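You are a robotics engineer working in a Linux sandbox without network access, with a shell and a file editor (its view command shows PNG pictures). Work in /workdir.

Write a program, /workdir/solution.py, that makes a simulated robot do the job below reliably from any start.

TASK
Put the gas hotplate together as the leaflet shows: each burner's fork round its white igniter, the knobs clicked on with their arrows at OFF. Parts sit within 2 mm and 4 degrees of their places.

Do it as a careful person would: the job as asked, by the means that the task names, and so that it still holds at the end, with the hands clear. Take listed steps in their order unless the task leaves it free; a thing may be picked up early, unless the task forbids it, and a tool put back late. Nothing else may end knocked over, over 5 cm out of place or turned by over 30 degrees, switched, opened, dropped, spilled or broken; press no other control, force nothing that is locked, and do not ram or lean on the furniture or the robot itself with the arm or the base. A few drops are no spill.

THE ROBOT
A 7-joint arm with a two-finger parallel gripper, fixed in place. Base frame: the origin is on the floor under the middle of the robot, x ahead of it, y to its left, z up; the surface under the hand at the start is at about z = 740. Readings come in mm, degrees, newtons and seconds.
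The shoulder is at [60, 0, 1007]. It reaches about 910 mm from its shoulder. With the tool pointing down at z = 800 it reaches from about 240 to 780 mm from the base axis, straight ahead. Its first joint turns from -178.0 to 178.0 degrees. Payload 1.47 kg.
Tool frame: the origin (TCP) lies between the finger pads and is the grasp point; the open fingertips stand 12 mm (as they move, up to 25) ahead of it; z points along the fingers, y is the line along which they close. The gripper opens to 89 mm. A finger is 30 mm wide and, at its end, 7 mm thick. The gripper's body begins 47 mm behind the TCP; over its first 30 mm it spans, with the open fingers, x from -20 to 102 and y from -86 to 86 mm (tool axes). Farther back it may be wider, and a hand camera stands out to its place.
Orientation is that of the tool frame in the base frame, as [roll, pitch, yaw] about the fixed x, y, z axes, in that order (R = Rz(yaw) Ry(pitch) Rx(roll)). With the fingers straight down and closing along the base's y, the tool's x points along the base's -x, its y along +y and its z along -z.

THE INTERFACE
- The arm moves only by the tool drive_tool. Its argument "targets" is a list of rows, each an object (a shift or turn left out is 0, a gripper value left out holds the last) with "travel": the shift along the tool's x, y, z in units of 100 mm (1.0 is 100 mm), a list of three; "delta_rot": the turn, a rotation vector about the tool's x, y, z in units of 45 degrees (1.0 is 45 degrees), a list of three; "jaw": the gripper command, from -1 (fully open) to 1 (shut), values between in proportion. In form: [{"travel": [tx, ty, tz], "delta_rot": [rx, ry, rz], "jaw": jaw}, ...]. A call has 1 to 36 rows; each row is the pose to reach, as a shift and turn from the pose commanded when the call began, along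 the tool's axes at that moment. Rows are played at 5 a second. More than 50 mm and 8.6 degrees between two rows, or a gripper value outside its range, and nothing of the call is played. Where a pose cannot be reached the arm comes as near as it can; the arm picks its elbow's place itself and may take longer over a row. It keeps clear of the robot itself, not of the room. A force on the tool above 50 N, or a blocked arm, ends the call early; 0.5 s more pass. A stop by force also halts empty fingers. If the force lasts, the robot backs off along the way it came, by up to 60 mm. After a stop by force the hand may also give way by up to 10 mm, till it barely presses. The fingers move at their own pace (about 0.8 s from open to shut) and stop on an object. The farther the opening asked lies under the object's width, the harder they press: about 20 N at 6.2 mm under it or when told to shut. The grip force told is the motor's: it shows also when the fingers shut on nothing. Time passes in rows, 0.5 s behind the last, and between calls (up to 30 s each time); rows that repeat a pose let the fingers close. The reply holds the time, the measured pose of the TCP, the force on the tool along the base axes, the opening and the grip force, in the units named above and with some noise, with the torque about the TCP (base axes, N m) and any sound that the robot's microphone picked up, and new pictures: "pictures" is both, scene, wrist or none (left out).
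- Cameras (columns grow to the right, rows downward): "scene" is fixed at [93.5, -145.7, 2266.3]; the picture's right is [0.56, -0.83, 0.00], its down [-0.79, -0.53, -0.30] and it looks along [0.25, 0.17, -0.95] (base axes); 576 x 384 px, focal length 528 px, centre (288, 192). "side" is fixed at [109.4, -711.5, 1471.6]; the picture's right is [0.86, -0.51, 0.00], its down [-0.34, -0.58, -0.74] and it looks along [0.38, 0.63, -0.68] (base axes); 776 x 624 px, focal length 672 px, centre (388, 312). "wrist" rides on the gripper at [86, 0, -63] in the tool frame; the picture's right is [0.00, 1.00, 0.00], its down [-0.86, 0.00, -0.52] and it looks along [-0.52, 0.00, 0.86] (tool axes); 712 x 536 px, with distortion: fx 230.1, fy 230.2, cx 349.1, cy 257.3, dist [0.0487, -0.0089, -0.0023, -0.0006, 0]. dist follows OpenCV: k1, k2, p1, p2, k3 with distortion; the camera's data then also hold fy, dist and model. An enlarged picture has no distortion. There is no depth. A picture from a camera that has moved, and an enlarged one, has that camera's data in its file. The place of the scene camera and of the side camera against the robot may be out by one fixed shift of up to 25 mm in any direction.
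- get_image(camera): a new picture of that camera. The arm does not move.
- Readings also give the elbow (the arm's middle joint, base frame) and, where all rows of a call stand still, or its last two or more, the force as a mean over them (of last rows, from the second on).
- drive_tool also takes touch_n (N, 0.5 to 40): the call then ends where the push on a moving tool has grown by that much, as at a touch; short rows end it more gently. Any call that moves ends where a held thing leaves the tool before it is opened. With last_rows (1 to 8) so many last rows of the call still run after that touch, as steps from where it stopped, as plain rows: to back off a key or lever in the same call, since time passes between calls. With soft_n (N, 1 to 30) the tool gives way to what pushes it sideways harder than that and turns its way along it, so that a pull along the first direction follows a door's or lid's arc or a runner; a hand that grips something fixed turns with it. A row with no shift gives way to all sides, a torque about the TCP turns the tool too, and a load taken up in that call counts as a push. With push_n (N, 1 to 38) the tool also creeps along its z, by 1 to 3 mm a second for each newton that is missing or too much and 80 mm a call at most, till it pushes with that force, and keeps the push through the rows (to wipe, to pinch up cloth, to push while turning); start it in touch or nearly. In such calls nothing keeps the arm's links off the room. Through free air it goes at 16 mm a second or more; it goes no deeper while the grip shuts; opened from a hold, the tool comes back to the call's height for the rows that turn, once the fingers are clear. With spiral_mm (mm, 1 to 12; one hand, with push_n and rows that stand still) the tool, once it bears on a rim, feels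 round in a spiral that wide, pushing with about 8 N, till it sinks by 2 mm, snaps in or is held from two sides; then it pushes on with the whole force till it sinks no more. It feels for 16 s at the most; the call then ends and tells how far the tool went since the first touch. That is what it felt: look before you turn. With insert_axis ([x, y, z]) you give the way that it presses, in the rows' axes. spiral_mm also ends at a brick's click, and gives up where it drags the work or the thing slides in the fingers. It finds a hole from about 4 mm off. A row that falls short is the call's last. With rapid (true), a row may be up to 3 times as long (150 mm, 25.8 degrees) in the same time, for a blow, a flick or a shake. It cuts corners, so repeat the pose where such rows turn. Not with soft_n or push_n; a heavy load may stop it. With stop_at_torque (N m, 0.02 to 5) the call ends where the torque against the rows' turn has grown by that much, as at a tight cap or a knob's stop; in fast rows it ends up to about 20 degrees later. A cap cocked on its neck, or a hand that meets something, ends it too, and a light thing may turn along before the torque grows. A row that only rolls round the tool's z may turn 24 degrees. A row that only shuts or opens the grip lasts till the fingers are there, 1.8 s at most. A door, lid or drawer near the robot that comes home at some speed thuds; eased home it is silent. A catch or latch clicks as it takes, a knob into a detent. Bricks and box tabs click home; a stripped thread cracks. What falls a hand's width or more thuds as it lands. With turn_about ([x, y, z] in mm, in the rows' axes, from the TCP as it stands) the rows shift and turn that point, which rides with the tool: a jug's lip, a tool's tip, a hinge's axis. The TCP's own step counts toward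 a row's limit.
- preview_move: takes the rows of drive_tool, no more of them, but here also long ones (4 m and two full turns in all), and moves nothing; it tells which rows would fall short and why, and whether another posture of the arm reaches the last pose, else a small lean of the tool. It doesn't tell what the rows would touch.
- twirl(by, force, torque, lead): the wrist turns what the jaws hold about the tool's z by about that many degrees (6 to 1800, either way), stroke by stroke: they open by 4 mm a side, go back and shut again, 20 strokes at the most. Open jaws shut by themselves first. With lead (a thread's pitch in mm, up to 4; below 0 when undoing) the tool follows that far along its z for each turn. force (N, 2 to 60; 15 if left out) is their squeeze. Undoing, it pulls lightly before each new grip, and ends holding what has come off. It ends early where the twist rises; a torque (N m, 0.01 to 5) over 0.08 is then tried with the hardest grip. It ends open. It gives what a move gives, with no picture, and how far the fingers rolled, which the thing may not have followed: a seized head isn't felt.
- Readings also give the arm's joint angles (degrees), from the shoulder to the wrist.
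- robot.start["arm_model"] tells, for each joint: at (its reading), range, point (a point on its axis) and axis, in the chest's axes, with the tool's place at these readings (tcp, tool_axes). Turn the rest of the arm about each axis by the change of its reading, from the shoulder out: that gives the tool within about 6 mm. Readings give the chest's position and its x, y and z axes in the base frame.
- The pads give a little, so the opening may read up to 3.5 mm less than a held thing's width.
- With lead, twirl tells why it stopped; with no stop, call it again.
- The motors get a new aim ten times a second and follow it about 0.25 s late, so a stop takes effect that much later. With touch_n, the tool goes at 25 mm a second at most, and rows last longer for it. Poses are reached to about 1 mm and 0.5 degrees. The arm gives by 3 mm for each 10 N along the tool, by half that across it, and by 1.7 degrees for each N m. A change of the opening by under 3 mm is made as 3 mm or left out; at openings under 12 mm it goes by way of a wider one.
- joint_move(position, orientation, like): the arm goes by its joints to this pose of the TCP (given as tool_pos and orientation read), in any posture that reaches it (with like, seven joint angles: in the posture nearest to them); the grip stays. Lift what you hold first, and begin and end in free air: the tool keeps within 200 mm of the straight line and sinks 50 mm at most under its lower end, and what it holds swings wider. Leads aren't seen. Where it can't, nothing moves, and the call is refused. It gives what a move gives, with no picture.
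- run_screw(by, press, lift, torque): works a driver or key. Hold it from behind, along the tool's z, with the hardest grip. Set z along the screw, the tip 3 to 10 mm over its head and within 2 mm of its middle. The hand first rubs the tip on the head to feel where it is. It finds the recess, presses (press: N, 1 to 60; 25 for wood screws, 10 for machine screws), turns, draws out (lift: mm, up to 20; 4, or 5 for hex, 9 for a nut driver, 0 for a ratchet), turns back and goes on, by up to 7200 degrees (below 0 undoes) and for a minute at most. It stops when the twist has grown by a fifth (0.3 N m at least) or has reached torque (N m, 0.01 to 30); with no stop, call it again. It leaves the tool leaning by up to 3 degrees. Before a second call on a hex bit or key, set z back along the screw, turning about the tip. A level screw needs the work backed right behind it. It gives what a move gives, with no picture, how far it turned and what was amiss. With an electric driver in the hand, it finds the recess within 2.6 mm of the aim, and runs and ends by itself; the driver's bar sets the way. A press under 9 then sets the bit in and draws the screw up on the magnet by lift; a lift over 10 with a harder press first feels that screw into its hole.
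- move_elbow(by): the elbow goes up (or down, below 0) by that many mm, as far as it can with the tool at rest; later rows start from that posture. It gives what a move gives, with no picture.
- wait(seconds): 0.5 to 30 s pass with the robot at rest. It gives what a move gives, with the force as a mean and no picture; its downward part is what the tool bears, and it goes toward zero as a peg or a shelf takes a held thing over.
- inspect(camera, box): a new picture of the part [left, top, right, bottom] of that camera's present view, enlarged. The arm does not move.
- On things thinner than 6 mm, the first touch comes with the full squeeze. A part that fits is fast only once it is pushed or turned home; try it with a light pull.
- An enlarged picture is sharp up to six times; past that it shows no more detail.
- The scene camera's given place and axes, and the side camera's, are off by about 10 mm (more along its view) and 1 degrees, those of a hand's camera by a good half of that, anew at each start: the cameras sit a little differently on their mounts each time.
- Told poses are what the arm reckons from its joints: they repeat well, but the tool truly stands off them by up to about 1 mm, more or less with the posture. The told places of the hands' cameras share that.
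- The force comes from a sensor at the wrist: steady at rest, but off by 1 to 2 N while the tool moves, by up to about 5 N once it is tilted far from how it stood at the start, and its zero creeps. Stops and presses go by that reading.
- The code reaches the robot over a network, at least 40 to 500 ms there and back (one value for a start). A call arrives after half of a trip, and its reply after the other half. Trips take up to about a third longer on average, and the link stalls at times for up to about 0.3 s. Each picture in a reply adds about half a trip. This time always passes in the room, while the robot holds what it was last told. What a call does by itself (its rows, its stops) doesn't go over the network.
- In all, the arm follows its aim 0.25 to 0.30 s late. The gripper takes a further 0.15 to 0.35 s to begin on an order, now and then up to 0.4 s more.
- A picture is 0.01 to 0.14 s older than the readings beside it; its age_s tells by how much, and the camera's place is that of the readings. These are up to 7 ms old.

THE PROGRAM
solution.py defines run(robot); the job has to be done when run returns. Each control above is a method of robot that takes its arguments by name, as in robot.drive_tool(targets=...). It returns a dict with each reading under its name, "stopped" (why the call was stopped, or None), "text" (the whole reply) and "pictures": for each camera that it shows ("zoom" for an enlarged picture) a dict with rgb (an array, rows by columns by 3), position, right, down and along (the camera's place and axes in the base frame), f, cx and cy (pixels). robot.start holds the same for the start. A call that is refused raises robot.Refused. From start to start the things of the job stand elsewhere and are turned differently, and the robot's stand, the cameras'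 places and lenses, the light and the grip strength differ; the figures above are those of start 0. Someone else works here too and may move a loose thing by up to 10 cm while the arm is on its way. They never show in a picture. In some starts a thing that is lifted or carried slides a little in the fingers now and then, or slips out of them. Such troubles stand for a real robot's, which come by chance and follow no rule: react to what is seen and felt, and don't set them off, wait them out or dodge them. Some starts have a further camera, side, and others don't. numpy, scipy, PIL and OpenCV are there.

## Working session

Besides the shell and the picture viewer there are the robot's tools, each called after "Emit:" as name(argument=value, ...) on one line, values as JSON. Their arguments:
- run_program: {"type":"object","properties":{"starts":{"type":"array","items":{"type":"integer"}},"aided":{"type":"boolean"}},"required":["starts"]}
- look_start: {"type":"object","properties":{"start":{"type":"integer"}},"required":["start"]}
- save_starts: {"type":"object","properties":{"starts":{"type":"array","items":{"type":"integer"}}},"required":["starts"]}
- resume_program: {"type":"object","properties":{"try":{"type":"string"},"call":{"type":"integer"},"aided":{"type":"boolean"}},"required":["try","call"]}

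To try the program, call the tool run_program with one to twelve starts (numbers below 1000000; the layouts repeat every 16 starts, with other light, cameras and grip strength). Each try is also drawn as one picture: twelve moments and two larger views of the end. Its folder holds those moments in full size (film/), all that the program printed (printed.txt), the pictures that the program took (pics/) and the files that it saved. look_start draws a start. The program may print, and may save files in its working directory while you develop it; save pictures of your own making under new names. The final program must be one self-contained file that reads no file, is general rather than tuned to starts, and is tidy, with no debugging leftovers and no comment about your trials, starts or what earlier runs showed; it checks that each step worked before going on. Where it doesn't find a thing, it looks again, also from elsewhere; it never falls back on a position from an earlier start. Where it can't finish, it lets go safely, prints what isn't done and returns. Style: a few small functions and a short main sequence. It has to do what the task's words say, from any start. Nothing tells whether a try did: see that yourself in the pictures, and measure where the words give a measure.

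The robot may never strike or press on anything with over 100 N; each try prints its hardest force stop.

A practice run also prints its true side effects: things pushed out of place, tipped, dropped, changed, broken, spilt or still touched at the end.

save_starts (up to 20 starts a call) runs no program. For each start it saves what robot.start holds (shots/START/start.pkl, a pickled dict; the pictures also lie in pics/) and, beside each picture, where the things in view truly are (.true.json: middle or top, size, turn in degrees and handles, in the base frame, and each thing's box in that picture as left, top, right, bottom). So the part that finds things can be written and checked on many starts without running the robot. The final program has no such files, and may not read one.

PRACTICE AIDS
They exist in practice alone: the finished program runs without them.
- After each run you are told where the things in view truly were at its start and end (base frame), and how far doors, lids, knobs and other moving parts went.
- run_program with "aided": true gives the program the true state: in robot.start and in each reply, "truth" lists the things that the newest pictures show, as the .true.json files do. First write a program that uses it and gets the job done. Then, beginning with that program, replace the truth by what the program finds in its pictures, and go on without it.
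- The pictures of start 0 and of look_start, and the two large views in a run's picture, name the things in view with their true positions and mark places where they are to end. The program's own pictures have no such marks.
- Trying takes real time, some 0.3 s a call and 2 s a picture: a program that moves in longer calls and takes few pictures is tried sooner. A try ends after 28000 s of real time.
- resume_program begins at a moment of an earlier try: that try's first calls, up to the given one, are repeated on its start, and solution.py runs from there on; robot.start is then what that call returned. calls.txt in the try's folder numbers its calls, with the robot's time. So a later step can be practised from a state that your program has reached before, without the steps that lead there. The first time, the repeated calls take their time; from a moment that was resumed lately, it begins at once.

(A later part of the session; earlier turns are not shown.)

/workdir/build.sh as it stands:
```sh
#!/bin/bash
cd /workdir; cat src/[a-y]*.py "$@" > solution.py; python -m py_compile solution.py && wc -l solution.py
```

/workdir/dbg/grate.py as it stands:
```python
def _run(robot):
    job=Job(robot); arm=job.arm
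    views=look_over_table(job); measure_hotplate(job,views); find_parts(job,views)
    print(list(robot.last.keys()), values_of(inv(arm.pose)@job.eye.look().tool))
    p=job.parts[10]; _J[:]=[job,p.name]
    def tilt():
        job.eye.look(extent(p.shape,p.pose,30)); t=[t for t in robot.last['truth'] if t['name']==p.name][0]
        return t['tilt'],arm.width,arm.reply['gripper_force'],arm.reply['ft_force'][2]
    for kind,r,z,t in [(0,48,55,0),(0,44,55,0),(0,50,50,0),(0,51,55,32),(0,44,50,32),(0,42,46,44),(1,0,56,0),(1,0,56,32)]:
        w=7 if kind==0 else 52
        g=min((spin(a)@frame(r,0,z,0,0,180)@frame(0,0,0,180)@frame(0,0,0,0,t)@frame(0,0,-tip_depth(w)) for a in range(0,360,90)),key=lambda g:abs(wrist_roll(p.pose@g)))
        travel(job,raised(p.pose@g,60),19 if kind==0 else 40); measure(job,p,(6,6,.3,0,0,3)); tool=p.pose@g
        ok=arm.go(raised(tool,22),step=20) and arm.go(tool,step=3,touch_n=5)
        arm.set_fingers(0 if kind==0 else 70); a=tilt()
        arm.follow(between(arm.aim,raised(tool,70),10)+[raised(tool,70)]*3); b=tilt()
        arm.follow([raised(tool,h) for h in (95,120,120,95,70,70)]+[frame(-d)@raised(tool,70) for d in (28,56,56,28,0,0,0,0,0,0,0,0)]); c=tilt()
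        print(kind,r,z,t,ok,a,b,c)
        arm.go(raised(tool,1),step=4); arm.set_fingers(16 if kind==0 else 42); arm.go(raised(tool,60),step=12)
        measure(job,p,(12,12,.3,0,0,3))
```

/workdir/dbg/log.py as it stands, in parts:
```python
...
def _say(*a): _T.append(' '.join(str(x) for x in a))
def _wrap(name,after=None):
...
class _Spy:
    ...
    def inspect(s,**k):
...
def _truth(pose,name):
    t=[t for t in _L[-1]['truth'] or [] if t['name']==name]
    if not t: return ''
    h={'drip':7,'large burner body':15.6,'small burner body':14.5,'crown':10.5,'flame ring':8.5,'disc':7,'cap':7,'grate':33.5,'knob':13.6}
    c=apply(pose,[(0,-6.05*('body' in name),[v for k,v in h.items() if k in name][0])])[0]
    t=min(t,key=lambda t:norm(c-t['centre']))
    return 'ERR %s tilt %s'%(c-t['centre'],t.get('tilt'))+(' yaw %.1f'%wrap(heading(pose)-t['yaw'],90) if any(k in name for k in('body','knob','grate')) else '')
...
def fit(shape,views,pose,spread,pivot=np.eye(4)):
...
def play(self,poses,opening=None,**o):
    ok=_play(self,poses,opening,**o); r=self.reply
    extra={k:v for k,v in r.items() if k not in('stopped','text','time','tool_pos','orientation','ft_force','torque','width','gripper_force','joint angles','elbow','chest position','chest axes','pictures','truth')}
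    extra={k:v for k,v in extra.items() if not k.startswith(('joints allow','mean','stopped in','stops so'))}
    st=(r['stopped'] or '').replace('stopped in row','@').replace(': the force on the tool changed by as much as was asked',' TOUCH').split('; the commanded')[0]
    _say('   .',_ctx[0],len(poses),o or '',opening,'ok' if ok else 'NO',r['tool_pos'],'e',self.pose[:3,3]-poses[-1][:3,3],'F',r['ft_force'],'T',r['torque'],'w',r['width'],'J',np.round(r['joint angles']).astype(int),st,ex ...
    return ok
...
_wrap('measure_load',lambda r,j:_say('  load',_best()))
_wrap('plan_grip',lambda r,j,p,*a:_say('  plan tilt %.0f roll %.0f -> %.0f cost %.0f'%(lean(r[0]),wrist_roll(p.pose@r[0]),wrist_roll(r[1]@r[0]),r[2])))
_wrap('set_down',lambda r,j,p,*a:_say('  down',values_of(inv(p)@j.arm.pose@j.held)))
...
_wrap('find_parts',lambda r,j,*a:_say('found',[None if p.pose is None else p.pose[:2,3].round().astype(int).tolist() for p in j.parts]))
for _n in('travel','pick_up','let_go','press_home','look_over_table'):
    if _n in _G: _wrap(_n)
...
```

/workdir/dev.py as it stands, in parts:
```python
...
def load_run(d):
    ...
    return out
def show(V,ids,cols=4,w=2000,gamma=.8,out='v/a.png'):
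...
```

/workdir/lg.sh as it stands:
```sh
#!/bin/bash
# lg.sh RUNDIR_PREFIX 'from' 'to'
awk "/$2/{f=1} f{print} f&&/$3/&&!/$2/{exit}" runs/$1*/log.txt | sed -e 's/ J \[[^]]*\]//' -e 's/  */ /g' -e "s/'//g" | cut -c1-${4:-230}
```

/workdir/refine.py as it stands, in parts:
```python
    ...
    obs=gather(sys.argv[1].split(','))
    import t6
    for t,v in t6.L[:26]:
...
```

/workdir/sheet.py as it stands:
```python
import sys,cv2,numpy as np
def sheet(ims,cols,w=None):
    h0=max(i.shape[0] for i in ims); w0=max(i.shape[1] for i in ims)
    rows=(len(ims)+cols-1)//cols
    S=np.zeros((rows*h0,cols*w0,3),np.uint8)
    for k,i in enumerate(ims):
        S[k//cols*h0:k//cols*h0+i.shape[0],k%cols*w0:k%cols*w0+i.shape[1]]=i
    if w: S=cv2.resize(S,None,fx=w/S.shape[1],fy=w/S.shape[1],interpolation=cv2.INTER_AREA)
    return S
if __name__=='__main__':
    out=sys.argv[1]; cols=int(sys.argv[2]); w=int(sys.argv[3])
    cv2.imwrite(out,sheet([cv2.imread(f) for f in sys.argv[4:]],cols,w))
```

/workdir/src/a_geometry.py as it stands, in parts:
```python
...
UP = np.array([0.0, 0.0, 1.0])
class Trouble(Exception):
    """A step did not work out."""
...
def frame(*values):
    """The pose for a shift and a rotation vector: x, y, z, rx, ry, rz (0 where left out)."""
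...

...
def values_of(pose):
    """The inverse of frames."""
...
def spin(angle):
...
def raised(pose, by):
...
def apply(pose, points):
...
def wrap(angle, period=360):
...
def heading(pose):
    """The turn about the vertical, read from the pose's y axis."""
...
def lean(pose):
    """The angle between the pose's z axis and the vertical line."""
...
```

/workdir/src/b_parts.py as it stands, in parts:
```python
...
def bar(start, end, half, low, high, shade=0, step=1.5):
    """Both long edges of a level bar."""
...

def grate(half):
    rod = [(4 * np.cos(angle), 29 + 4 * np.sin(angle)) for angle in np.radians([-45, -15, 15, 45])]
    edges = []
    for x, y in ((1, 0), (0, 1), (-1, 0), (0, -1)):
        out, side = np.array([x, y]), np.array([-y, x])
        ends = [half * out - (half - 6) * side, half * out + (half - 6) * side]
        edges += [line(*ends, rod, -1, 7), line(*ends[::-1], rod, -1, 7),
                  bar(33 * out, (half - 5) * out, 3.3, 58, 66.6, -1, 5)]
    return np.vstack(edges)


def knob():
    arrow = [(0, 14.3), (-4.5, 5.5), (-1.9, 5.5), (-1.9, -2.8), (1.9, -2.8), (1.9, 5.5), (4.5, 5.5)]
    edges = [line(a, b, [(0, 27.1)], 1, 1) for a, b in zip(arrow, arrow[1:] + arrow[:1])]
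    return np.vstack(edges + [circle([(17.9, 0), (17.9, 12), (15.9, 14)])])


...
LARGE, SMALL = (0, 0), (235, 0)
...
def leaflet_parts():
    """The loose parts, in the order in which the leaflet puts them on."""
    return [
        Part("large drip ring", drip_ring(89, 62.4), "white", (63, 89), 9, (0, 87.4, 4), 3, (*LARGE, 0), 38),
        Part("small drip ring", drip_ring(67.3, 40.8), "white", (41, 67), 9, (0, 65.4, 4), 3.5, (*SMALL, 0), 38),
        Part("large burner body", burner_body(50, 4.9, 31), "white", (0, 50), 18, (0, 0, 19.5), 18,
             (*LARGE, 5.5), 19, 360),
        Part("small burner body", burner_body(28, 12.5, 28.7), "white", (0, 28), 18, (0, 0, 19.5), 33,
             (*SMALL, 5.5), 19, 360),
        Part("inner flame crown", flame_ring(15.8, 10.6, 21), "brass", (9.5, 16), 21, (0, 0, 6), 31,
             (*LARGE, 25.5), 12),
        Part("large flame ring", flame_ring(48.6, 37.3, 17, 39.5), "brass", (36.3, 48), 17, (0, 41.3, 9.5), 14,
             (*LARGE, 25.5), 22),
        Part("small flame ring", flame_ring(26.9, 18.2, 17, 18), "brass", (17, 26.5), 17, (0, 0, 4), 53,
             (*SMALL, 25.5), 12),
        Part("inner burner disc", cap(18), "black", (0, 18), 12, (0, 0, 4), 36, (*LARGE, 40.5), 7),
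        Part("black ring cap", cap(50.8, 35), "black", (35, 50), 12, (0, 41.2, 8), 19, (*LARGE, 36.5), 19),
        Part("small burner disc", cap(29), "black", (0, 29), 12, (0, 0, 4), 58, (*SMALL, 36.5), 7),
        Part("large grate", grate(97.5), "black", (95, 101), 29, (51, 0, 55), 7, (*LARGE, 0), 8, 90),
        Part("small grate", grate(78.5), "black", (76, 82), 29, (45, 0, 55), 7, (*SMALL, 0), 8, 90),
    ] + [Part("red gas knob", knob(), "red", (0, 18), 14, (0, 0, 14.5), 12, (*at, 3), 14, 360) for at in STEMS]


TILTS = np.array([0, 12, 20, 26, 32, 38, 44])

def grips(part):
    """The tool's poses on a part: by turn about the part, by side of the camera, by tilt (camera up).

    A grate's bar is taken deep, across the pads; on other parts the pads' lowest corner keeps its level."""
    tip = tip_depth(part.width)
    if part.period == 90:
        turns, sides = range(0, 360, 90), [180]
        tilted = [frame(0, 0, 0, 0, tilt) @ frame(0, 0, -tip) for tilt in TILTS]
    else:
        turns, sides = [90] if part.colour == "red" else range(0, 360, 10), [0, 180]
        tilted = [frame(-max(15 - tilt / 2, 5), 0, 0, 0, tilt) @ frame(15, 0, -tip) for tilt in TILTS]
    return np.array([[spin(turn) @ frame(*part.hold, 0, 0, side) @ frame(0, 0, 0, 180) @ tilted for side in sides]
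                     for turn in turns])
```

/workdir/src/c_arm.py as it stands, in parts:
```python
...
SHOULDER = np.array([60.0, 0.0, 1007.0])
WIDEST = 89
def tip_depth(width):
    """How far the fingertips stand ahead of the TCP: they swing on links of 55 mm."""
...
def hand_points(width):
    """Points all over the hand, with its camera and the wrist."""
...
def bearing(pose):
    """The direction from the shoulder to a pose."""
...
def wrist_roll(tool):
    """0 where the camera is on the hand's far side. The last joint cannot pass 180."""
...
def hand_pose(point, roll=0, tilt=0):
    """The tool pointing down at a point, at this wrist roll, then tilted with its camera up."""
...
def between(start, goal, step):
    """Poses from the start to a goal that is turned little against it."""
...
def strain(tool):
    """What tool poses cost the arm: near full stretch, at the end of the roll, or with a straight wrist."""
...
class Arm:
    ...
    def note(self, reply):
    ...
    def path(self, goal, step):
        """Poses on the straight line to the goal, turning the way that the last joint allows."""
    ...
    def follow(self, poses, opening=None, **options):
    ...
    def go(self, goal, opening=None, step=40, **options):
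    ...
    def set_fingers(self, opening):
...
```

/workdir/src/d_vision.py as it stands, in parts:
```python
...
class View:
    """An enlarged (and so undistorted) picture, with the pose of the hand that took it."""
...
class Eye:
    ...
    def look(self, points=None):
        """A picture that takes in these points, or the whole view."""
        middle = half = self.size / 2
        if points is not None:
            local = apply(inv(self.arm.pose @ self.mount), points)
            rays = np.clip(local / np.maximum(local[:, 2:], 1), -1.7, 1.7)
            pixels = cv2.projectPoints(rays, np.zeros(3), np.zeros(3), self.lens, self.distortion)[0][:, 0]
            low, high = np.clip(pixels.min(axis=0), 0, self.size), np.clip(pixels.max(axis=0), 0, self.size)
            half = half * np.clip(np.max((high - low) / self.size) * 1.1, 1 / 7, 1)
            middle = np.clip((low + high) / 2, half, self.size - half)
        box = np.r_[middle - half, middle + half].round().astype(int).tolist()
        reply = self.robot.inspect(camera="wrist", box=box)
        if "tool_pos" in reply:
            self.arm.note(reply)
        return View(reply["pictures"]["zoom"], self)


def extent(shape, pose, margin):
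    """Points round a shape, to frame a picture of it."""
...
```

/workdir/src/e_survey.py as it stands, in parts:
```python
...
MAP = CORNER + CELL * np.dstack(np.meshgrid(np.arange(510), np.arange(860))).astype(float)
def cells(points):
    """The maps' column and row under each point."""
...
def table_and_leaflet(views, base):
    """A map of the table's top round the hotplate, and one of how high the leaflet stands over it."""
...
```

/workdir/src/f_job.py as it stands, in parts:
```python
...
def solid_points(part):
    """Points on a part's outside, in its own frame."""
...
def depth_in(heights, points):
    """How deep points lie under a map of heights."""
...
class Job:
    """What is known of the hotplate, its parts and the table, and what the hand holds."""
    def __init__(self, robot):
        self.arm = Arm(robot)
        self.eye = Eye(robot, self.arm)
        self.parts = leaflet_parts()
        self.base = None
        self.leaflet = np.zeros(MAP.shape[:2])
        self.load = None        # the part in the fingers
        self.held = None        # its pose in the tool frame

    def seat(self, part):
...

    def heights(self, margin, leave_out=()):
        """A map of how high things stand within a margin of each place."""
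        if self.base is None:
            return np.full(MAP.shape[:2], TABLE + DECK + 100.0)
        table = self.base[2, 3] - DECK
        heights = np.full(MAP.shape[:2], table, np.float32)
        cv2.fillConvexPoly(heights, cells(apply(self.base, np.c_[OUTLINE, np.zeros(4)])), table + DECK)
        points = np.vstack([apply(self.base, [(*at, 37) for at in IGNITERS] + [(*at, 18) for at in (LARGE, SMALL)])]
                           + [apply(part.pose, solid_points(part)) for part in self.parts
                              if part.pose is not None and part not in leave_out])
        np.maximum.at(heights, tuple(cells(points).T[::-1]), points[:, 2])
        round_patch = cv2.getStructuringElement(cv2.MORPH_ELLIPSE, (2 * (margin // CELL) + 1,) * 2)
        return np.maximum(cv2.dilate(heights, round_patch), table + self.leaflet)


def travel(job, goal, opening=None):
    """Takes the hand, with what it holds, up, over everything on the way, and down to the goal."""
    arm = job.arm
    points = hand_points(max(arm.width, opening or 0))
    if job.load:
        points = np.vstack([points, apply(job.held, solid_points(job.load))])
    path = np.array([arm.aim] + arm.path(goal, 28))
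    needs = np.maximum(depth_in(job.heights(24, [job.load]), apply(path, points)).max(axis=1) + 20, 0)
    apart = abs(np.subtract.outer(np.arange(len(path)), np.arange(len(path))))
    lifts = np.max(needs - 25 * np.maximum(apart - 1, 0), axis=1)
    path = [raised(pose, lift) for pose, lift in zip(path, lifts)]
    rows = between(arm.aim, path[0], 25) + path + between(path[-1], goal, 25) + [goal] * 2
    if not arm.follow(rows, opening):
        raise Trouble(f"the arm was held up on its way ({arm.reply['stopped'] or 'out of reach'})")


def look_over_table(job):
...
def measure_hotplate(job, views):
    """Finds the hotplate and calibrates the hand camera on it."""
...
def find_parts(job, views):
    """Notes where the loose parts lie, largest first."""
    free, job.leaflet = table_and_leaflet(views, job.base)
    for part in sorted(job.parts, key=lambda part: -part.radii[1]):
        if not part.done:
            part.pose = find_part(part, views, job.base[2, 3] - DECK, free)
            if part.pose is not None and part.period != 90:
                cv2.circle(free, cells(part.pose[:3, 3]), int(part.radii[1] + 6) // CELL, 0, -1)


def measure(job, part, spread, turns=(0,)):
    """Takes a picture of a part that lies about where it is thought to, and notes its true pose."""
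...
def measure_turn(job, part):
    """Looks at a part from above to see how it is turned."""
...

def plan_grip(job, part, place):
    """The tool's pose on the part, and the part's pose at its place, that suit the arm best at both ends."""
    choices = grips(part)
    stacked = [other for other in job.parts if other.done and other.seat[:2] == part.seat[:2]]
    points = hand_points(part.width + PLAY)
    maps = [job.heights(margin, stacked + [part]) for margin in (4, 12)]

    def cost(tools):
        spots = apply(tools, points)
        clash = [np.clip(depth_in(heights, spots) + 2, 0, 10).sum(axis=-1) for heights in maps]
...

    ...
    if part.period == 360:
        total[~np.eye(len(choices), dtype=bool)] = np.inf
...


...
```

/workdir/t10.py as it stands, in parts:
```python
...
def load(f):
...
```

Emit:
run_program(starts=[27], aided=true)

```text
start 27: the program ran to its end; ended at 248 s after 135 calls; force stops 0; side effects: none; picture: runs/013_start27/film.png
truly, at the start (base frame, mm): hotplate base middle [446.0, -30.0, 789.0], turned -90.0 degrees; large drip ring middle [310.0, 346.0, 747.0], turned -86.0 degrees; large burner body middle [719.0, 179.0, 756.0], turned -78.0 degrees; large flame ring middle [699.0, 33.0, 748.0], turned -84.0 degrees; black ring cap middle [693.0, -134.0, 747.0], turned -111.0 degrees; inner flame crown middle [300.0, 489.0, 750.0], turned -115.0 degrees; inner burner disc middle [523.0, 254.0, 747.0], turned 71.0 degrees; large grate middle [587.0, 426.0, 774.0], turned 10.0 degrees; small drip ring middle [357.0, -378.0, 747.0], turned -72.0 degrees; small burner body middle [696.0, -261.0, 755.0], turned -95.0 degrees; small flame ring middle [799.0, -424.0, 748.0], turned 83.0 degrees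; small burner disc middle [710.0, -396.0, 747.0], turned 162.0 degrees; small grate middle [547.0, -374.0, 774.0], turned 90.0 degrees; red gas knob middle [374.0, -516.0, 754.0], turned 95.0 degrees; red gas knob middle [525.0, -497.0, 754.0], turned 22.0 degrees; red gas knob middle [437.0, -567.0, 754.0], turned -127.0 degrees
truly, at the end (base frame, mm): hotplate base middle [446.0, -30.0, 789.0], turned -90.0 degrees; large drip ring middle [310.0, 346.0, 747.0], turned -86.0 degrees; large burner body middle [719.0, 179.0, 756.0], turned -78.0 degrees; large flame ring middle [699.0, 33.0, 748.0], turned -84.0 degrees; black ring cap middle [693.0, -134.0, 747.0], turned -111.0 degrees; inner flame crown middle [300.0, 489.0, 750.0], turned -115.0 degrees; inner burner disc middle [523.0, 254.0, 747.0], turned 71.0 degrees; large grate middle [593.0, 423.0, 774.0], turned 9.0 degrees; small drip ring middle [357.0, -378.0, 747.0], turned -72.0 degrees; small burner body middle [696.0, -261.0, 755.0], turned -95.0 degrees; small flame ring middle [799.0, -424.0, 748.0], turned 83.0 degrees; small burner disc middle [710.0, -396.0, 747.0], turned 162.0 degrees; small grate middle [547.0, -374.0, 774.0], turned 90.0 degrees; red gas knob middle [374.0, -516.0, 754.0], turned 95.0 degrees; red gas knob middle [525.0, -497.0, 754.0], turned 22.0 degrees; red gas knob middle [437.0, -567.0, 754.0], turned -127.0 degrees
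['stopped', 'text', '1.42 times; it has an f, cx and cy of its own', 'truth', 'pictures'] [-0.  0.  0.  0. -0. -0.]
0 48 55 0 True (0, 7.2, 22.6, 0.1) (3, 6.8, 22.6, -6.7) (12, 6.8, 23.0, -6.4)
0 44 55 0 True (0, 6.8, 22.6, 0.0) (1, 6.8, 22.7, -6.7) (2, 6.8, 22.9, -6.7)
0 50 50 0 True (0, 6.8, 22.9, 0.1) (1, 6.8, 23.2, -6.5) (2, 6.8, 23.1, -6.5)
0 51 55 32 True (0, 6.8, 23.1, 0.1) (33, 6.8, 23.0, -5.3) (36, 6.8, 22.3, -6.2)
0 44 50 32 True (0, 6.8, 22.9, -0.1) (37, 6.8, 22.2, -3.2) (36, 6.8, 22.7, -5.0)
0 42 46 44 True (0, 6.8, 23.2, 0.0) (37, 6.8, 23.2, -5.0) (37, 6.8, 23.0, -4.7)
1 0 56 0 False (0, 69.9, 0.0, 3.0) (0, 69.5, 0.1, -0.2) (0, 69.5, 0.1, -0.3)
1 0 56 32 False (0, 70.9, 0.3, 3.7) (0, 70.5, 0.0, -0.2) (0, 70.5, 0.1, -0.1)
```

```bash
cd /workdir && python - <<'E'
from dev import *
V=load_run('013'); print(len(V),[(v.n,v.tag,round(v.width)) for v in V[11:]])
show(V,[12,18,42,43,44,47],3,2100)
E
./lg.sh 013 'measure #42' 'measure #46'; grep -h 'gripper_force\|grip force' runs/00*/printed.txt | head -3
```

```text
52 [(11, '', 89), (12, 'measure', 19), (13, '', 7), (14, '', 7), (15, '', 7), (16, 'measure', 16), (17, 'measure', 19), (18, '', 7), (19, '', 7), (20, '', 7), (21, 'measure', 16), (22, 'measure', 19), (23, '', 7), (24, '', 7), (25, '', 7), (26, 'measure', 16), (27, 'measure', 20), (28, '', 7), (29, '', 7), (30, '', 7), (31, 'measure', 16), (32, 'measure', 19), (33, '', 7), (34, '', 7), (35, '', 7), (36, 'measure', 16), (37, 'measure', 19), (38, '', 7), (39, '', 7), (40, '', 7), (41, 'measure', 16), (42, 'measure', 40), (43, '', 70), (44, '', 70), (45, '', 70), (46, 'measure', 42), (47, 'measure', 39), (48, '', 71), (49, '', 70), (50, '', 70), (51, 'measure', 42)]
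 measure #42 q0.56 d[-0.8 0.2 0.2 -0. 0. -0. ] ERR [-0.4 0.1 -1.6] tilt 0 yaw 0.1 [581.6 427.1 738.9]
 . 2 None ok [582.5, 426.5, 839.8] e [ 0.9 -0.6 0.1] F [0.0, 0.0, 0.4] T [0.01, 0.02, -0.01] w 39.5 t 203.0
 . 8 {touch_n: 5} None NO [581.7, 427.2, 823.9] e [0.1 0.1 6.2] F [-0.7, 0.0, 0.8] T [0.01, -0.01, 0.03] w 39.5 @ 8 TOUCH t 205.3
 . 3 70 ok [581.9, 427.8, 826.2] e [0.2 0.6 2.3] F [-0.3, 0.1, 3.0] T [-0.03, 0.02, 0.0] w 69.9 t 207.1
 . 10 None ok [581.5, 427.1, 886.7] e [-0.1 0. -1. ] F [-0.1, 0.2, -0.2] T [-0.03, -0.01, 0.01] w 69.5 t 209.9
 . 18 None ok [581.3, 427.0, 887.2] e [-0.3 -0.1 -0.5] F [-0.1, 0.0, -0.3] T [0.0, -0.01, 0.0] w 69.5 t 214.3
 . 18 None ok [582.3, 427.7, 826.0] e [0.7 0.6 7.3] F [-1.4, -1.0, 9.4] T [-0.13, 0.04, -0.12] w 69.5 t 219.3
 . 3 42 NO [584.1, 426.7, 828.7] e [ 2.3 -0.5 8.2] F [-0.3, 0.2, -0.5] T [-0.02, -0.04, 0.01] w 32.5 @ 1: the held thing left the tool t 220.6
 . 5 None ok [581.1, 426.8, 878.2] e [-0.5 -0.3 0.5] F [-0.1, 0.2, -0.1] T [-0.02, -0.02, 0.0] w 42.0 t 222.2
 measure #46 q0.60 d[-0.5 0.2 -0. 0. -0. -0. ] ERR [-0.9 0.2 -1.6] tilt 0 yaw 0.0 [581.1 427.2 738.9]
gripper_force: 0.0
dict_keys(['stopped', 'text', 'time', 'tool_pos', 'orientation', 'ft_force', 'torque', 'width', 'gripper_force', 'joint angles', 'elbow', 'out of reach, approached as far as the arm can', "joints allow a turn about the tool's z of", 'chest position', 'chest axes', 'truth', 'pictures'])
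gripper_force: 0.1
```

View /workdir/v/a.png

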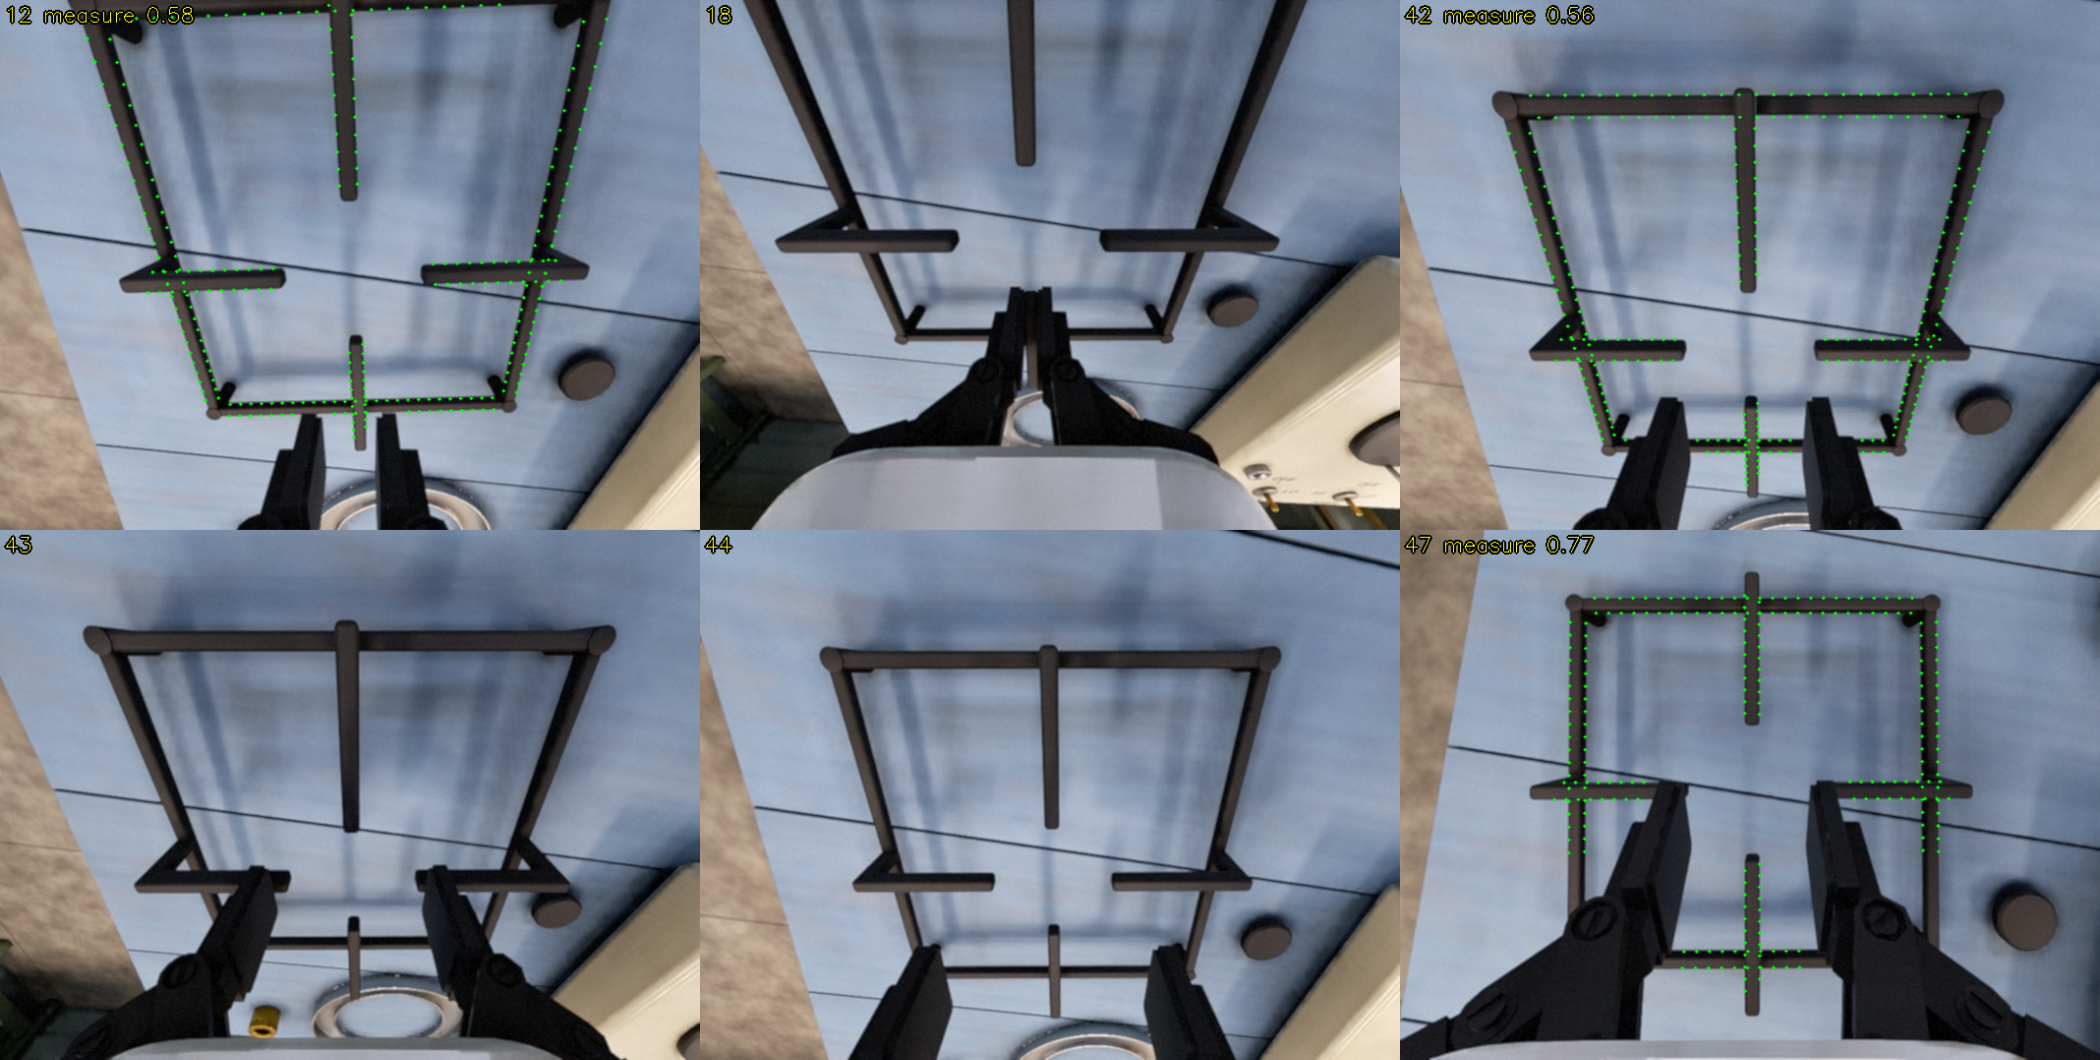

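```bash
cd /workdir && python - <<'E'
p='src/b_parts.py'; s=open(p).read()
a=s.index('def grate'); b=s.index('def knob')
s=s[:a]+'''def grate(half):
    edges = []
    for x, y in ((1, 0), (0, 1), (-1, 0), (0, -1)):
        out, side = np.array([x, y]), np.array([-y, x])
        edges.append(bar(half * out - (half - 6) * side, half * out + (half - 6) * side, 3.3, 25.5, 32.3, -1, 7))
        edges.append(bar(32 * out, (half - 5) * out, 3.3, 58, 66.6, -1, 5))
    return np.vstack(edges)


'''+s[b:]
open(p,'w').write(s)
s=open('dbg/grate.py').read()
s=s.replace("[(0,48,55,0),(0,44,55,0),(0,50,50,0),(0,51,55,32),(0,44,50,32),(0,42,46,44),(1,0,56,0),(1,0,56,32)]","[(0,38,50,0),(0,42,50,0),(0,46,50,0),(0,56,50,0),(0,62,50,0),(0,52,52,0),(0,56,47,0),(0,40,55,0),(0,44,50,10),(0,35,50,0)]")
s=s.replace("    print(list(robot.last.keys()), values_of(inv(arm.pose)@job.eye.look().tool))\n","")
open('dbg/grate.py','w').write(s)
p='src/d_vision.py'; s=open(p).read()
s=s.replace('''        reply = self.robot.inspect(camera="wrist", box=box)
        if "tool_pos" in reply:
            self.arm.note(reply)
        return View(reply["pictures"]["zoom"], self)''','''        return View(self.robot.inspect(camera="wrist", box=box)["pictures"]["zoom"], self)''')
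open(p,'w').write(s)
E
sed -i 's/    import t6$/    import t6; t6.L=[]/' refine.py; python refine.py 013 grate | fold -w 220; python refine.py 012_start17,012_start18 'small grate' | fold -w 220; ./build.sh dbg/log.py dbg/grate.py
```

```text
949 solution.pyTraceback (most recent call last):
  File "/workdir/refine.py", line 48, in <module>
    import t6; t6.L=[]
    ^^^^^^^^^
  File "/workdir/t6.py", line 4, in <module>
    L=ld('runs/005_start1/log.pkl')+ld('runs/007_start1/log.pkl')
      ~~^^^^^^^^^^^^^^^^^^^^^^^^^^^
  File "/workdir/t6.py", line 3, in <lambda>
    ld=lambda f:[(l['tag'],View(l['pic'],eye)) for l in pickle.load(open(f,'rb'))]
                           ~~~~^^^^^^^^^^^^^^
  File "<string>", line 347, in __init__
AttributeError: 'FakeArm' object has no attribute 'pose'
Traceback (most recent call last):
  File "/workdir/refine.py", line 48, in <module>
    import t6; t6.L=[]
    ^^^^^^^^^
  File "/workdir/t6.py", line 4, in <module>
    L=ld('runs/005_start1/log.pkl')+ld('runs/007_start1/log.pkl')
      ~~^^^^^^^^^^^^^^^^^^^^^^^^^^^
  File "/workdir/t6.py", line 3, in <lambda>
    ld=lambda f:[(l['tag'],View(l['pic'],eye)) for l in pickle.load(open(f,'rb'))]
                           ~~~~^^^^^^^^^^^^^^
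  File "<string>", line 347, in __init__
AttributeError: 'FakeArm' object has no attribute 'pose'
```

Emit:
run_program(starts=[43], aided=true)

```text
start 43: the program ran to its end; ended at 298 s after 162 calls; force stops 0; side effects: none; picture: runs/014_start43/film.png
truly, at the start (base frame, mm): hotplate base middle [446.0, -30.0, 789.0], turned -90.0 degrees; large drip ring middle [310.0, 346.0, 747.0], turned -86.0 degrees; large burner body middle [719.0, 179.0, 756.0], turned -78.0 degrees; large flame ring middle [699.0, 33.0, 748.0], turned -84.0 degrees; black ring cap middle [693.0, -134.0, 747.0], turned -111.0 degrees; inner flame crown middle [300.0, 489.0, 750.0], turned -115.0 degrees; inner burner disc middle [523.0, 254.0, 747.0], turned 71.0 degrees; large grate middle [587.0, 426.0, 774.0], turned 10.0 degrees; small drip ring middle [357.0, -378.0, 747.0], turned -72.0 degrees; small burner body middle [696.0, -260.0, 755.0], turned -95.0 degrees; small flame ring middle [799.0, -424.0, 748.0], turned 83.0 degrees; small burner disc middle [710.0, -396.0, 747.0], turned 162.0 degrees; small grate middle [547.0, -373.0, 774.0], turned 90.0 degrees; red gas knob middle [374.0, -516.0, 754.0], turned 95.0 degrees; red gas knob middle [526.0, -497.0, 754.0], turned 22.0 degrees; red gas knob middle [437.0, -567.0, 754.0], turned -127.0 degrees
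truly, at the end (base frame, mm): hotplate base middle [446.0, -30.0, 789.0], turned -90.0 degrees; large drip ring middle [310.0, 346.0, 747.0], turned -86.0 degrees; large burner body middle [719.0, 179.0, 756.0], turned -78.0 degrees; large flame ring middle [699.0, 33.0, 748.0], turned -84.0 degrees; black ring cap middle [693.0, -134.0, 747.0], turned -111.0 degrees; inner flame crown middle [300.0, 489.0, 750.0], turned -115.0 degrees; inner burner disc middle [523.0, 254.0, 747.0], turned 71.0 degrees; large grate middle [527.0, 436.0, 774.0], turned 6.0 degrees; small drip ring middle [357.0, -378.0, 747.0], turned -72.0 degrees; small burner body middle [696.0, -260.0, 755.0], turned -95.0 degrees; small flame ring middle [799.0, -424.0, 748.0], turned 83.0 degrees; small burner disc middle [710.0, -396.0, 747.0], turned 162.0 degrees; small grate middle [547.0, -373.0, 774.0], turned 90.0 degrees; red gas knob middle [374.0, -516.0, 754.0], turned 95.0 degrees; red gas knob middle [526.0, -497.0, 754.0], turned 22.0 degrees; red gas knob middle [437.0, -567.0, 754.0], turned -127.0 degrees
0 38 50 0 True (0, 6.8, 27.7, 0.1) (0, 6.8, 27.9, -6.5) (1, 6.8, 27.7, -6.2)
0 42 50 0 True (0, 6.8, 27.6, 0.2) (0, 6.8, 28.0, -6.1) (0, 6.8, 27.8, -6.7)
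0 46 50 0 True (0, 6.8, 28.0, 0.0) (0, 6.8, 27.8, -6.5) (0, 6.8, 27.8, -6.3)
0 56 50 0 True (0, 6.8, 28.1, 0.1) (2, 6.8, 27.7, -6.7) (4, 6.8, 28.1, -6.3)
0 62 50 0 True (0, 6.8, 27.8, -0.3) (12, 6.8, 27.8, -6.8) (14, 6.8, 28.0, -6.7)
0 52 52 0 True (0, 6.8, 28.1, -0.1) (0, 6.8, 27.6, -6.5) (1, 6.8, 27.7, -6.4)
0 56 47 0 True (0, 6.8, 27.8, -0.1) (2, 6.8, 27.9, -6.9) (0, 0.0, 22.6, -0.4)
0 40 55 0 True (0, 6.8, 28.2, -0.1) (2, 6.8, 27.3, -6.6) (2, 6.8, 28.0, -6.6)
0 44 50 10 True (0, 6.8, 27.8, -0.5) (0, 6.8, 27.9, -6.3) (0, 6.8, 27.8, -6.5)
0 35 50 0 True (0, 6.8, 28.0, -0.3) (2, 6.8, 28.1, -6.5) (0, 0.0, 19.7, -0.1)
```

```bash
cd /workdir && sed -i '/import t6/,/obs\[t\].append/d' refine.py; python refine.py 013,014 grate | fold -w 220; python refine.py 012_start17,012_start18 'small grate' | fold -w 220; grep -B2 -A3 'left the tool' runs/014*/log.txt | sed -e 's/ J \[[^]]*\]//' -e 's/  */ /g' | cut -c1-260
```

```text
large grate 36 q 0.85 (100.8,25.5|-1)->(100.80,25.50) n52 q0.9; (100.8,32.3|-1)->(100.23,31.51) n2773 q0.9; (-94.2,25.5|-1)->(-93.67,25.36) n3113 q0.9; (3.3,58.0|-1)->(3.33,58.47) n1093 q0.7; (3.3,66.6|-1)->(3.42,65.99) 
n2213 q0.9;
small grate 10 q 0.82 (81.8,32.3|-1)->(81.34,31.58) n632 q0.9; (-75.2,25.5|-1)->(-74.71,25.10) n753 q0.8; (3.3,58.0|-1)->(3.24,57.76) n160 q0.7; (3.3,66.6|-1)->(3.48,66.15) n398 q0.8;
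 . 3 0 ok [536.3, 422.4, 810.6] e [ 0.2 -0.3 0.1] F [-0.2, -0.1, -0.1] T [0.04, 0.0, -0.01] w 6.8 t 214.3
 . 10 None ok [536.3, 422.8, 879.9] e [ 0.3 -0. -0.6] F [0.0, 0.0, -6.9] T [-0.03, 0.35, -0.01] w 6.8 t 217.2
 . 18 None NO [536.0, 423.1, 880.7] e [-0. 0.3 0.2] F [0.1, 0.1, -0.4] T [-0.01, 0.0, -0.02] w 0.0 @ 13: the held thing left the tool t 220.5
 . 18 None ok [536.0, 423.0, 810.8] e [-0. 0.2 -0.7] F [-0.2, 0.0, -0.2] T [0.0, -0.03, 0.0] w 0.0 t 225.1
 . 3 16 ok [536.1, 423.0, 811.1] e [ 0.1 0.1 -0.2] F [-0.1, 0.0, -0.1] T [0.01, -0.01, 0.0] w 15.8 t 226.8
 . 5 None ok [535.6, 422.4, 870.7] e [-0.4 -0.4 0.2] F [-0.2, -0.2, -0.4] T [0.03, -0.03, 0.0] w 15.8 t 228.5
--
 . 3 0 ok [512.2, 418.0, 813.3] e [-0. 0.1 -0.3] F [-0.3, -0.1, -0.3] T [-0.02, 0.01, 0.0] w 6.8 t 284.5
 . 11 None ok [512.0, 417.7, 883.3] e [-0.2 -0.2 -0.3] F [0.0, -0.2, -6.5] T [-0.02, 0.21, 0.0] w 6.8 t 287.6
 . 18 None NO [493.8, 417.0, 884.1] e [-18.4 -0.9 0.5] F [-0.1, -0.4, -0.1] T [0.05, -0.01, 0.01] w 0.0 @ 7: the held thing left the tool {'heard': 'thud'} t 290.0
 . 18 None ok [512.5, 417.8, 814.2] e [ 0.3 -0.1 -0.4] F [-0.2, 0.0, -0.3] T [0.0, -0.03, -0.01] w 0.0 t 294.6
 . 3 16 ok [512.7, 417.7, 814.4] e [ 0.4 -0.1 -0.1] F [0.9, -1.6, -0.3] T [-0.02, -0.04, 0.0] w 15.5 t 296.3
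 . 5 None ok [512.0, 417.9, 873.7] e [-0.2 0. 0.1] F [-0.2, 0.0, -0.5] T [0.01, -0.01, 0.0] w 15.8 t 298.0
```

```bash
cd /workdir && python - <<'E'
p='src/b_parts.py'; s=open(p).read()
s=s.replace('3.3, 25.5, 32.3, -1, 7','3.3, 25.3, 31.5, -1, 7').replace('3.3, 58, 66.6, -1, 5','3.4, 58.3, 66, -1, 5').replace('97.5','97').replace('78.5','78')
s=s.replace('(95, 101), 29, (51, 0, 55), 7, (*LARGE, 0), 8, 90','(94, 100), 29, (42, 0, 50.5), 7, (*LARGE, 0), 16, 90').replace('(76, 82), 29, (45, 0, 55), 7, (*SMALL, 0), 8, 90','(75, 81), 29, (43, 0, 52.5), 7, (*SMALL, 0), 16, 90')
a=s.index('def grips')
s=s[:a]+'''def grips(part):
    """The tool's poses on a part: by turn about the part, by side of the camera, by tilt (camera up)."""
    turns = [90] if part.colour == "red" else range(0, 360, 90 if part.period == 90 else 10)
    tilted = [frame(-max(15 - tilt / 2, 5), 0, 0, 0, tilt) @ frame(15, 0, -tip_depth(part.width)) for tilt in TILTS]
    return np.array([[spin(turn) @ frame(*part.hold, 0, 0, side) @ frame(0, 0, 0, 180) @ tilted for side in (180, 0)]
                     for turn in turns])


'''
open(p,'w').write(s)

p='src/f_job.py'; s=open(p).read()
s=s.replace('''        raise Trouble(f"the arm was held up on its way ({arm.reply['stopped'] or 'out of reach'})")''','''        raise Trouble(f"the arm did not get to its goal: {arm.reply['stopped'] or 'out of reach'}")''')
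a=s.index('def plan_grip')
s=s[:a]+'''def grip_costs(job, part, poses):
    """How awkward each of a part's grips is with the part at each of these poses."""
    tools = np.array(poses)[:, None, None, None] @ grips(part)
    stacked = [other for other in job.parts if other.done and other.seat[:2] == part.seat[:2]]
    spots = apply(tools, hand_points(part.width + PLAY))
    clash = sum(weight * np.clip(depth_in(job.heights(margin, stacked + [part]), spots) + 2, 0, 10).sum(axis=-1)
                for margin, weight in ((4, 1), (12, 0.1)))
    return strain(tools) + strain(raised(tools, 70)) + clash + 0.03 * abs(wrist_roll(tools))


def plan(job, part, start, end, lifted=True):
    """The grip that suits the arm best at both ends of a move, the part's pose at the end, and the cost.

    Knobs, and parts that are held off their middle, are lifted only with the fingers about upright."""
    taking, putting = grip_costs(job, part, [start, end])
    total = taking[:, None] + putting + 0.7 * TILTS
    if lifted and (any(part.hold[:2]) or part.colour == "red"):
        total += TILTS ** 2 / 6
    if part.period == 360 or not lifted:
        total[~np.eye(len(taking), dtype=bool)] = np.inf
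    first, last, side, tilt = np.unravel_index(total.argmin(), total.shape)
    grip, end_grip = grips(part)[[first, last], side, tilt]
    return grip, end @ end_grip @ inv(grip), total.min()


PLAY = 12


def pick_up(job, part, grip):
    arm = job.arm
    travel(job, raised(part.pose @ grip, 60), part.width + PLAY)
    measure(job, part, (4, 4, 0.5, 0, 0, 3 if part.period else 0))
    tool = part.pose @ grip
    if not (arm.go(raised(tool, 24), step=20) and arm.go(tool, step=3, touch_n=5)):
        raise Trouble(f"the fingers met something on their way to the {part.name}")
    arm.set_fingers(0)
    if not max(part.width - 4.5, 1.5) < arm.width < part.width + 3:
        raise Trouble(f"the fingers did not close on the {part.name}")
    job.load, job.held = part, inv(arm.pose) @ part.pose


def handy_place(job, part):
    """A place to which the part can slide freely, and from which it is easily taken to its seat."""
    heights, outline = job.heights(14, [part]), solid_points(part) * (1, 1, 0)
    shifts = [(0, 0)] + [way * np.array([np.cos(angle), np.sin(angle)]) for way in (40, 80, 120, 160, 200)
                         for angle in np.radians(bearing(part.pose) + 180 + np.array([-40, -20, 0, 20, 40]))]
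    places = []
    for shift in shifts:
        swept = apply(np.array([frame(*share * np.array(shift)) for share in np.linspace(0.2, 1, 6)]) @ part.pose, outline)
        if not any(shift) or (depth_in(heights, swept).max() < 4 and job.on_table(swept)):
            places += [frame(*shift) @ part.pose @ spin(turn) for turn in ((0, 90) if part.colour == "red" else (0,))]
    return min(places, key=lambda place: plan(job, part, place, job.seat(part))[2] + 0.1 * norm(place[:2, 3] - part.pose[:2, 3]))


def slide(job, part, place):
    """Slides or turns a part on the table."""
    grip, place, _ = plan(job, part, part.pose, place, lifted=False)
    pick_up(job, part, grip)
    job.arm.follow(job.arm.path(raised(place, 1) @ inv(job.held), 10))
    let_go(job)
    measure(job, part, (4, 4, 0.5, 0, 0, 4 if part.period else 0))


def measure_load(job):
    """Notes how the part sits in the fingers."""
    part, tool = job.load, job.arm.pose
    view = job.eye.look(extent(part.shape, tool @ job.held, 10))
    pivot = inv(job.held) @ frame(0, 0, tip_depth(part.width) - 4)
    pose, quality = fit(part.shape, [view], view.tool @ job.held, (2, 0.7, 1.5, 2, 4, 2 if part.period else 0.5), pivot)
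    if quality < 0.25:
        raise Trouble(f"the {part.name} is not in the fingers")
    job.held = inv(view.tool) @ pose


def gap_over(job, place):
    return (inv(place) @ job.arm.pose @ job.held)[2, 3]


def set_down(job, place):
    """Lowers the load until it bears on its place."""
    arm, part = job.arm, job.load
    for _ in range(3):
        travel(job, raised(place, part.entry + 20) @ inv(job.held))
        measure_load(job)
        arm.go(raised(place, part.entry + 2) @ inv(job.held), step=10)
        arm.go(raised(place, -4) @ inv(job.held), step=2, touch_n=4)
        if gap_over(job, place) > 4 and arm.width > 1.5:
            arm.play([arm.aim] * 2, push_n=6, spiral_mm=3, insert_axis=(-UP @ arm.aim[:3, :3]).tolist())
        if gap_over(job, place) < 4 or arm.width < 1.5:
            return
    raise Trouble(f"the {part.name} does not go on to its seat")


def press_home(job):
    arm = job.arm
    for force in (30, 40):
        arm.go(raised(arm.aim, -24), step=2, touch_n=force)
        if "snap" in arm.reply.get("heard", ""):
            return
    raise Trouble("the knob does not click on")


def let_go(job):
    arm = job.arm
    opening = 14
    if job.load:
        job.load.pose, opening = arm.pose @ job.held, max(job.load.width + 6, 14)
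    job.load = None
    arm.set_fingers(max(opening, arm.width))
    arm.follow(between(arm.aim, raised(arm.aim, 60), 12) + [raised(arm.aim, 60)] * 2)


def seated(job, part):
    measure(job, part, (1.5, 1.5, 2, 2, 2, 2 if part.period else 0))
    error = inv(job.seat(part)) @ part.pose
    return norm(error[:2, 3]) < 2 and abs(error[2, 3]) < 2.5 and lean(error) < 3 and abs(wrap(heading(error), part.period or 1e-6)) < 3.5


def recover(job, part):
    let_go(job)
    part.pose = None


def mount(job, part):
    for _ in range(5):
        try:
            if part.pose is None:
                find_parts(job, look_over_table(job))
            if part.pose is None:
                continue
            if part.period == 360:
                measure_turn(job, part)
            if plan(job, part, part.pose, job.seat(part))[2] > 70:
                place = handy_place(job, part)
                if not np.allclose(place, part.pose):
                    slide(job, part, place)
            grip, place, _ = plan(job, part, part.pose, job.seat(part))
            pick_up(job, part, grip)
            set_down(job, place)
            if part.colour == "red":
                press_home(job)
            let_go(job)
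            if seated(job, part):
                part.done = True
                return
        except Trouble as trouble:
            print(trouble)
            recover(job, part)


def run(robot):
    job = Job(robot)
    views = look_over_table(job)
    measure_hotplate(job, views)
    find_parts(job, views)
    for part in job.parts:
        mount(job, part)
    travel(job, hand_pose(job.base[:3, 3] + 220 * UP), WIDEST)
'''
s=s.replace('''    def heights(''','''    def on_table(self, points):
        column, row = np.moveaxis(cells(points), -1, 0)
        return self.table[row, column].all()

    def heights(''')
s=s.replace("        self.leaflet = np.zeros(MAP.shape[:2])","        self.table = self.leaflet = np.zeros(MAP.shape[:2])")
s=s.replace("    free, job.leaflet = table_and_leaflet(views, job.base)\n","    job.table, job.leaflet = table_and_leaflet(views, job.base)\n    free = job.table.copy()\n")
open(p,'w').write(s)

p='dbg/log.py'; s=open(p).read()
s=s.replace("""_wrap('plan_grip',lambda r,j,p,*a:_say('  plan tilt %.0f roll %.0f -> %.0f cost %.0f'%(lean(r[0]),wrist_roll(p.pose@r[0]),wrist_roll(r[1]@r[0]),r[2])))""",
"""_wrap('plan',lambda r,j,p,*a,**k:_ctx[0]!='handy_place' and _say('  plan tilt %.0f roll %.0f -> %.0f cost %.0f'%(lean(r[0]),wrist_roll(p.pose@r[0]),wrist_roll(r[1]@r[0]),r[2])))
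_wrap('handy_place',lambda r,j,p:_say('  handy',r[:2,3]-p.pose[:2,3],'%.0f'%wrap(heading(r)-heading(p.pose))))""")
s=s.replace("'w',r['width'],","'w',r['width'],'G',r['gripper_force'],").replace("'look_over_table'):","'look_over_table','slide'):")
s=s.replace("'grate':33.5","'grate':33.8")
open(p,'w').write(s)
E
cat > dbg/lost.py <<'E'

def recover(job,part):
    arm=job.arm; at=(arm.pose@job.held if job.load else part.pose)[:3,3].copy(); was=job.load is not None
    _say('  RECOVER loaded',was,'width',arm.width,'at',at)
    if was and arm.width>1.5:
        arm.go(raised(arm.aim,-100),step=3,touch_n=4)
    let_go(job); part.pose=None; _ctx[0]='lost'
    spot=np.r_[at[:2],770]; far=np.clip((norm(spot[:2]-SHOULDER[:2])-400)/12,0,36)
    for roll,tilt in ((0,far+8),(-50,far/2),(50,far/2)):
        travel(job,hand_pose(spot,0,tilt)@frame(0,0,0,0,0,roll)@frame(-25,0,-190),WIDEST)
        job.eye.look(spot+np.array([(x,y,z) for x in(-1,1) for y in(-1,1) for z in(-.1,.2)])*(90+part.radii[1]))
    t=[t for t in _L[-1]['truth'] if t['name']==part.name]
    if t:
        t=min(t,key=lambda t:norm(at[:2]-t['centre'][:2])); _say('  LOST #%d'%(len(_L)-1),t)
        if t['tilt']<3: part.pose=frame(*t['centre'][:2],t['foot_top_z'][0],0,0,t['yaw'])@frame(0,6*('body' in part.name))
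    _ctx[0]=''
E
./build.sh dbg/log.py dbg/lost.py
```

```text
974 solution.py
```

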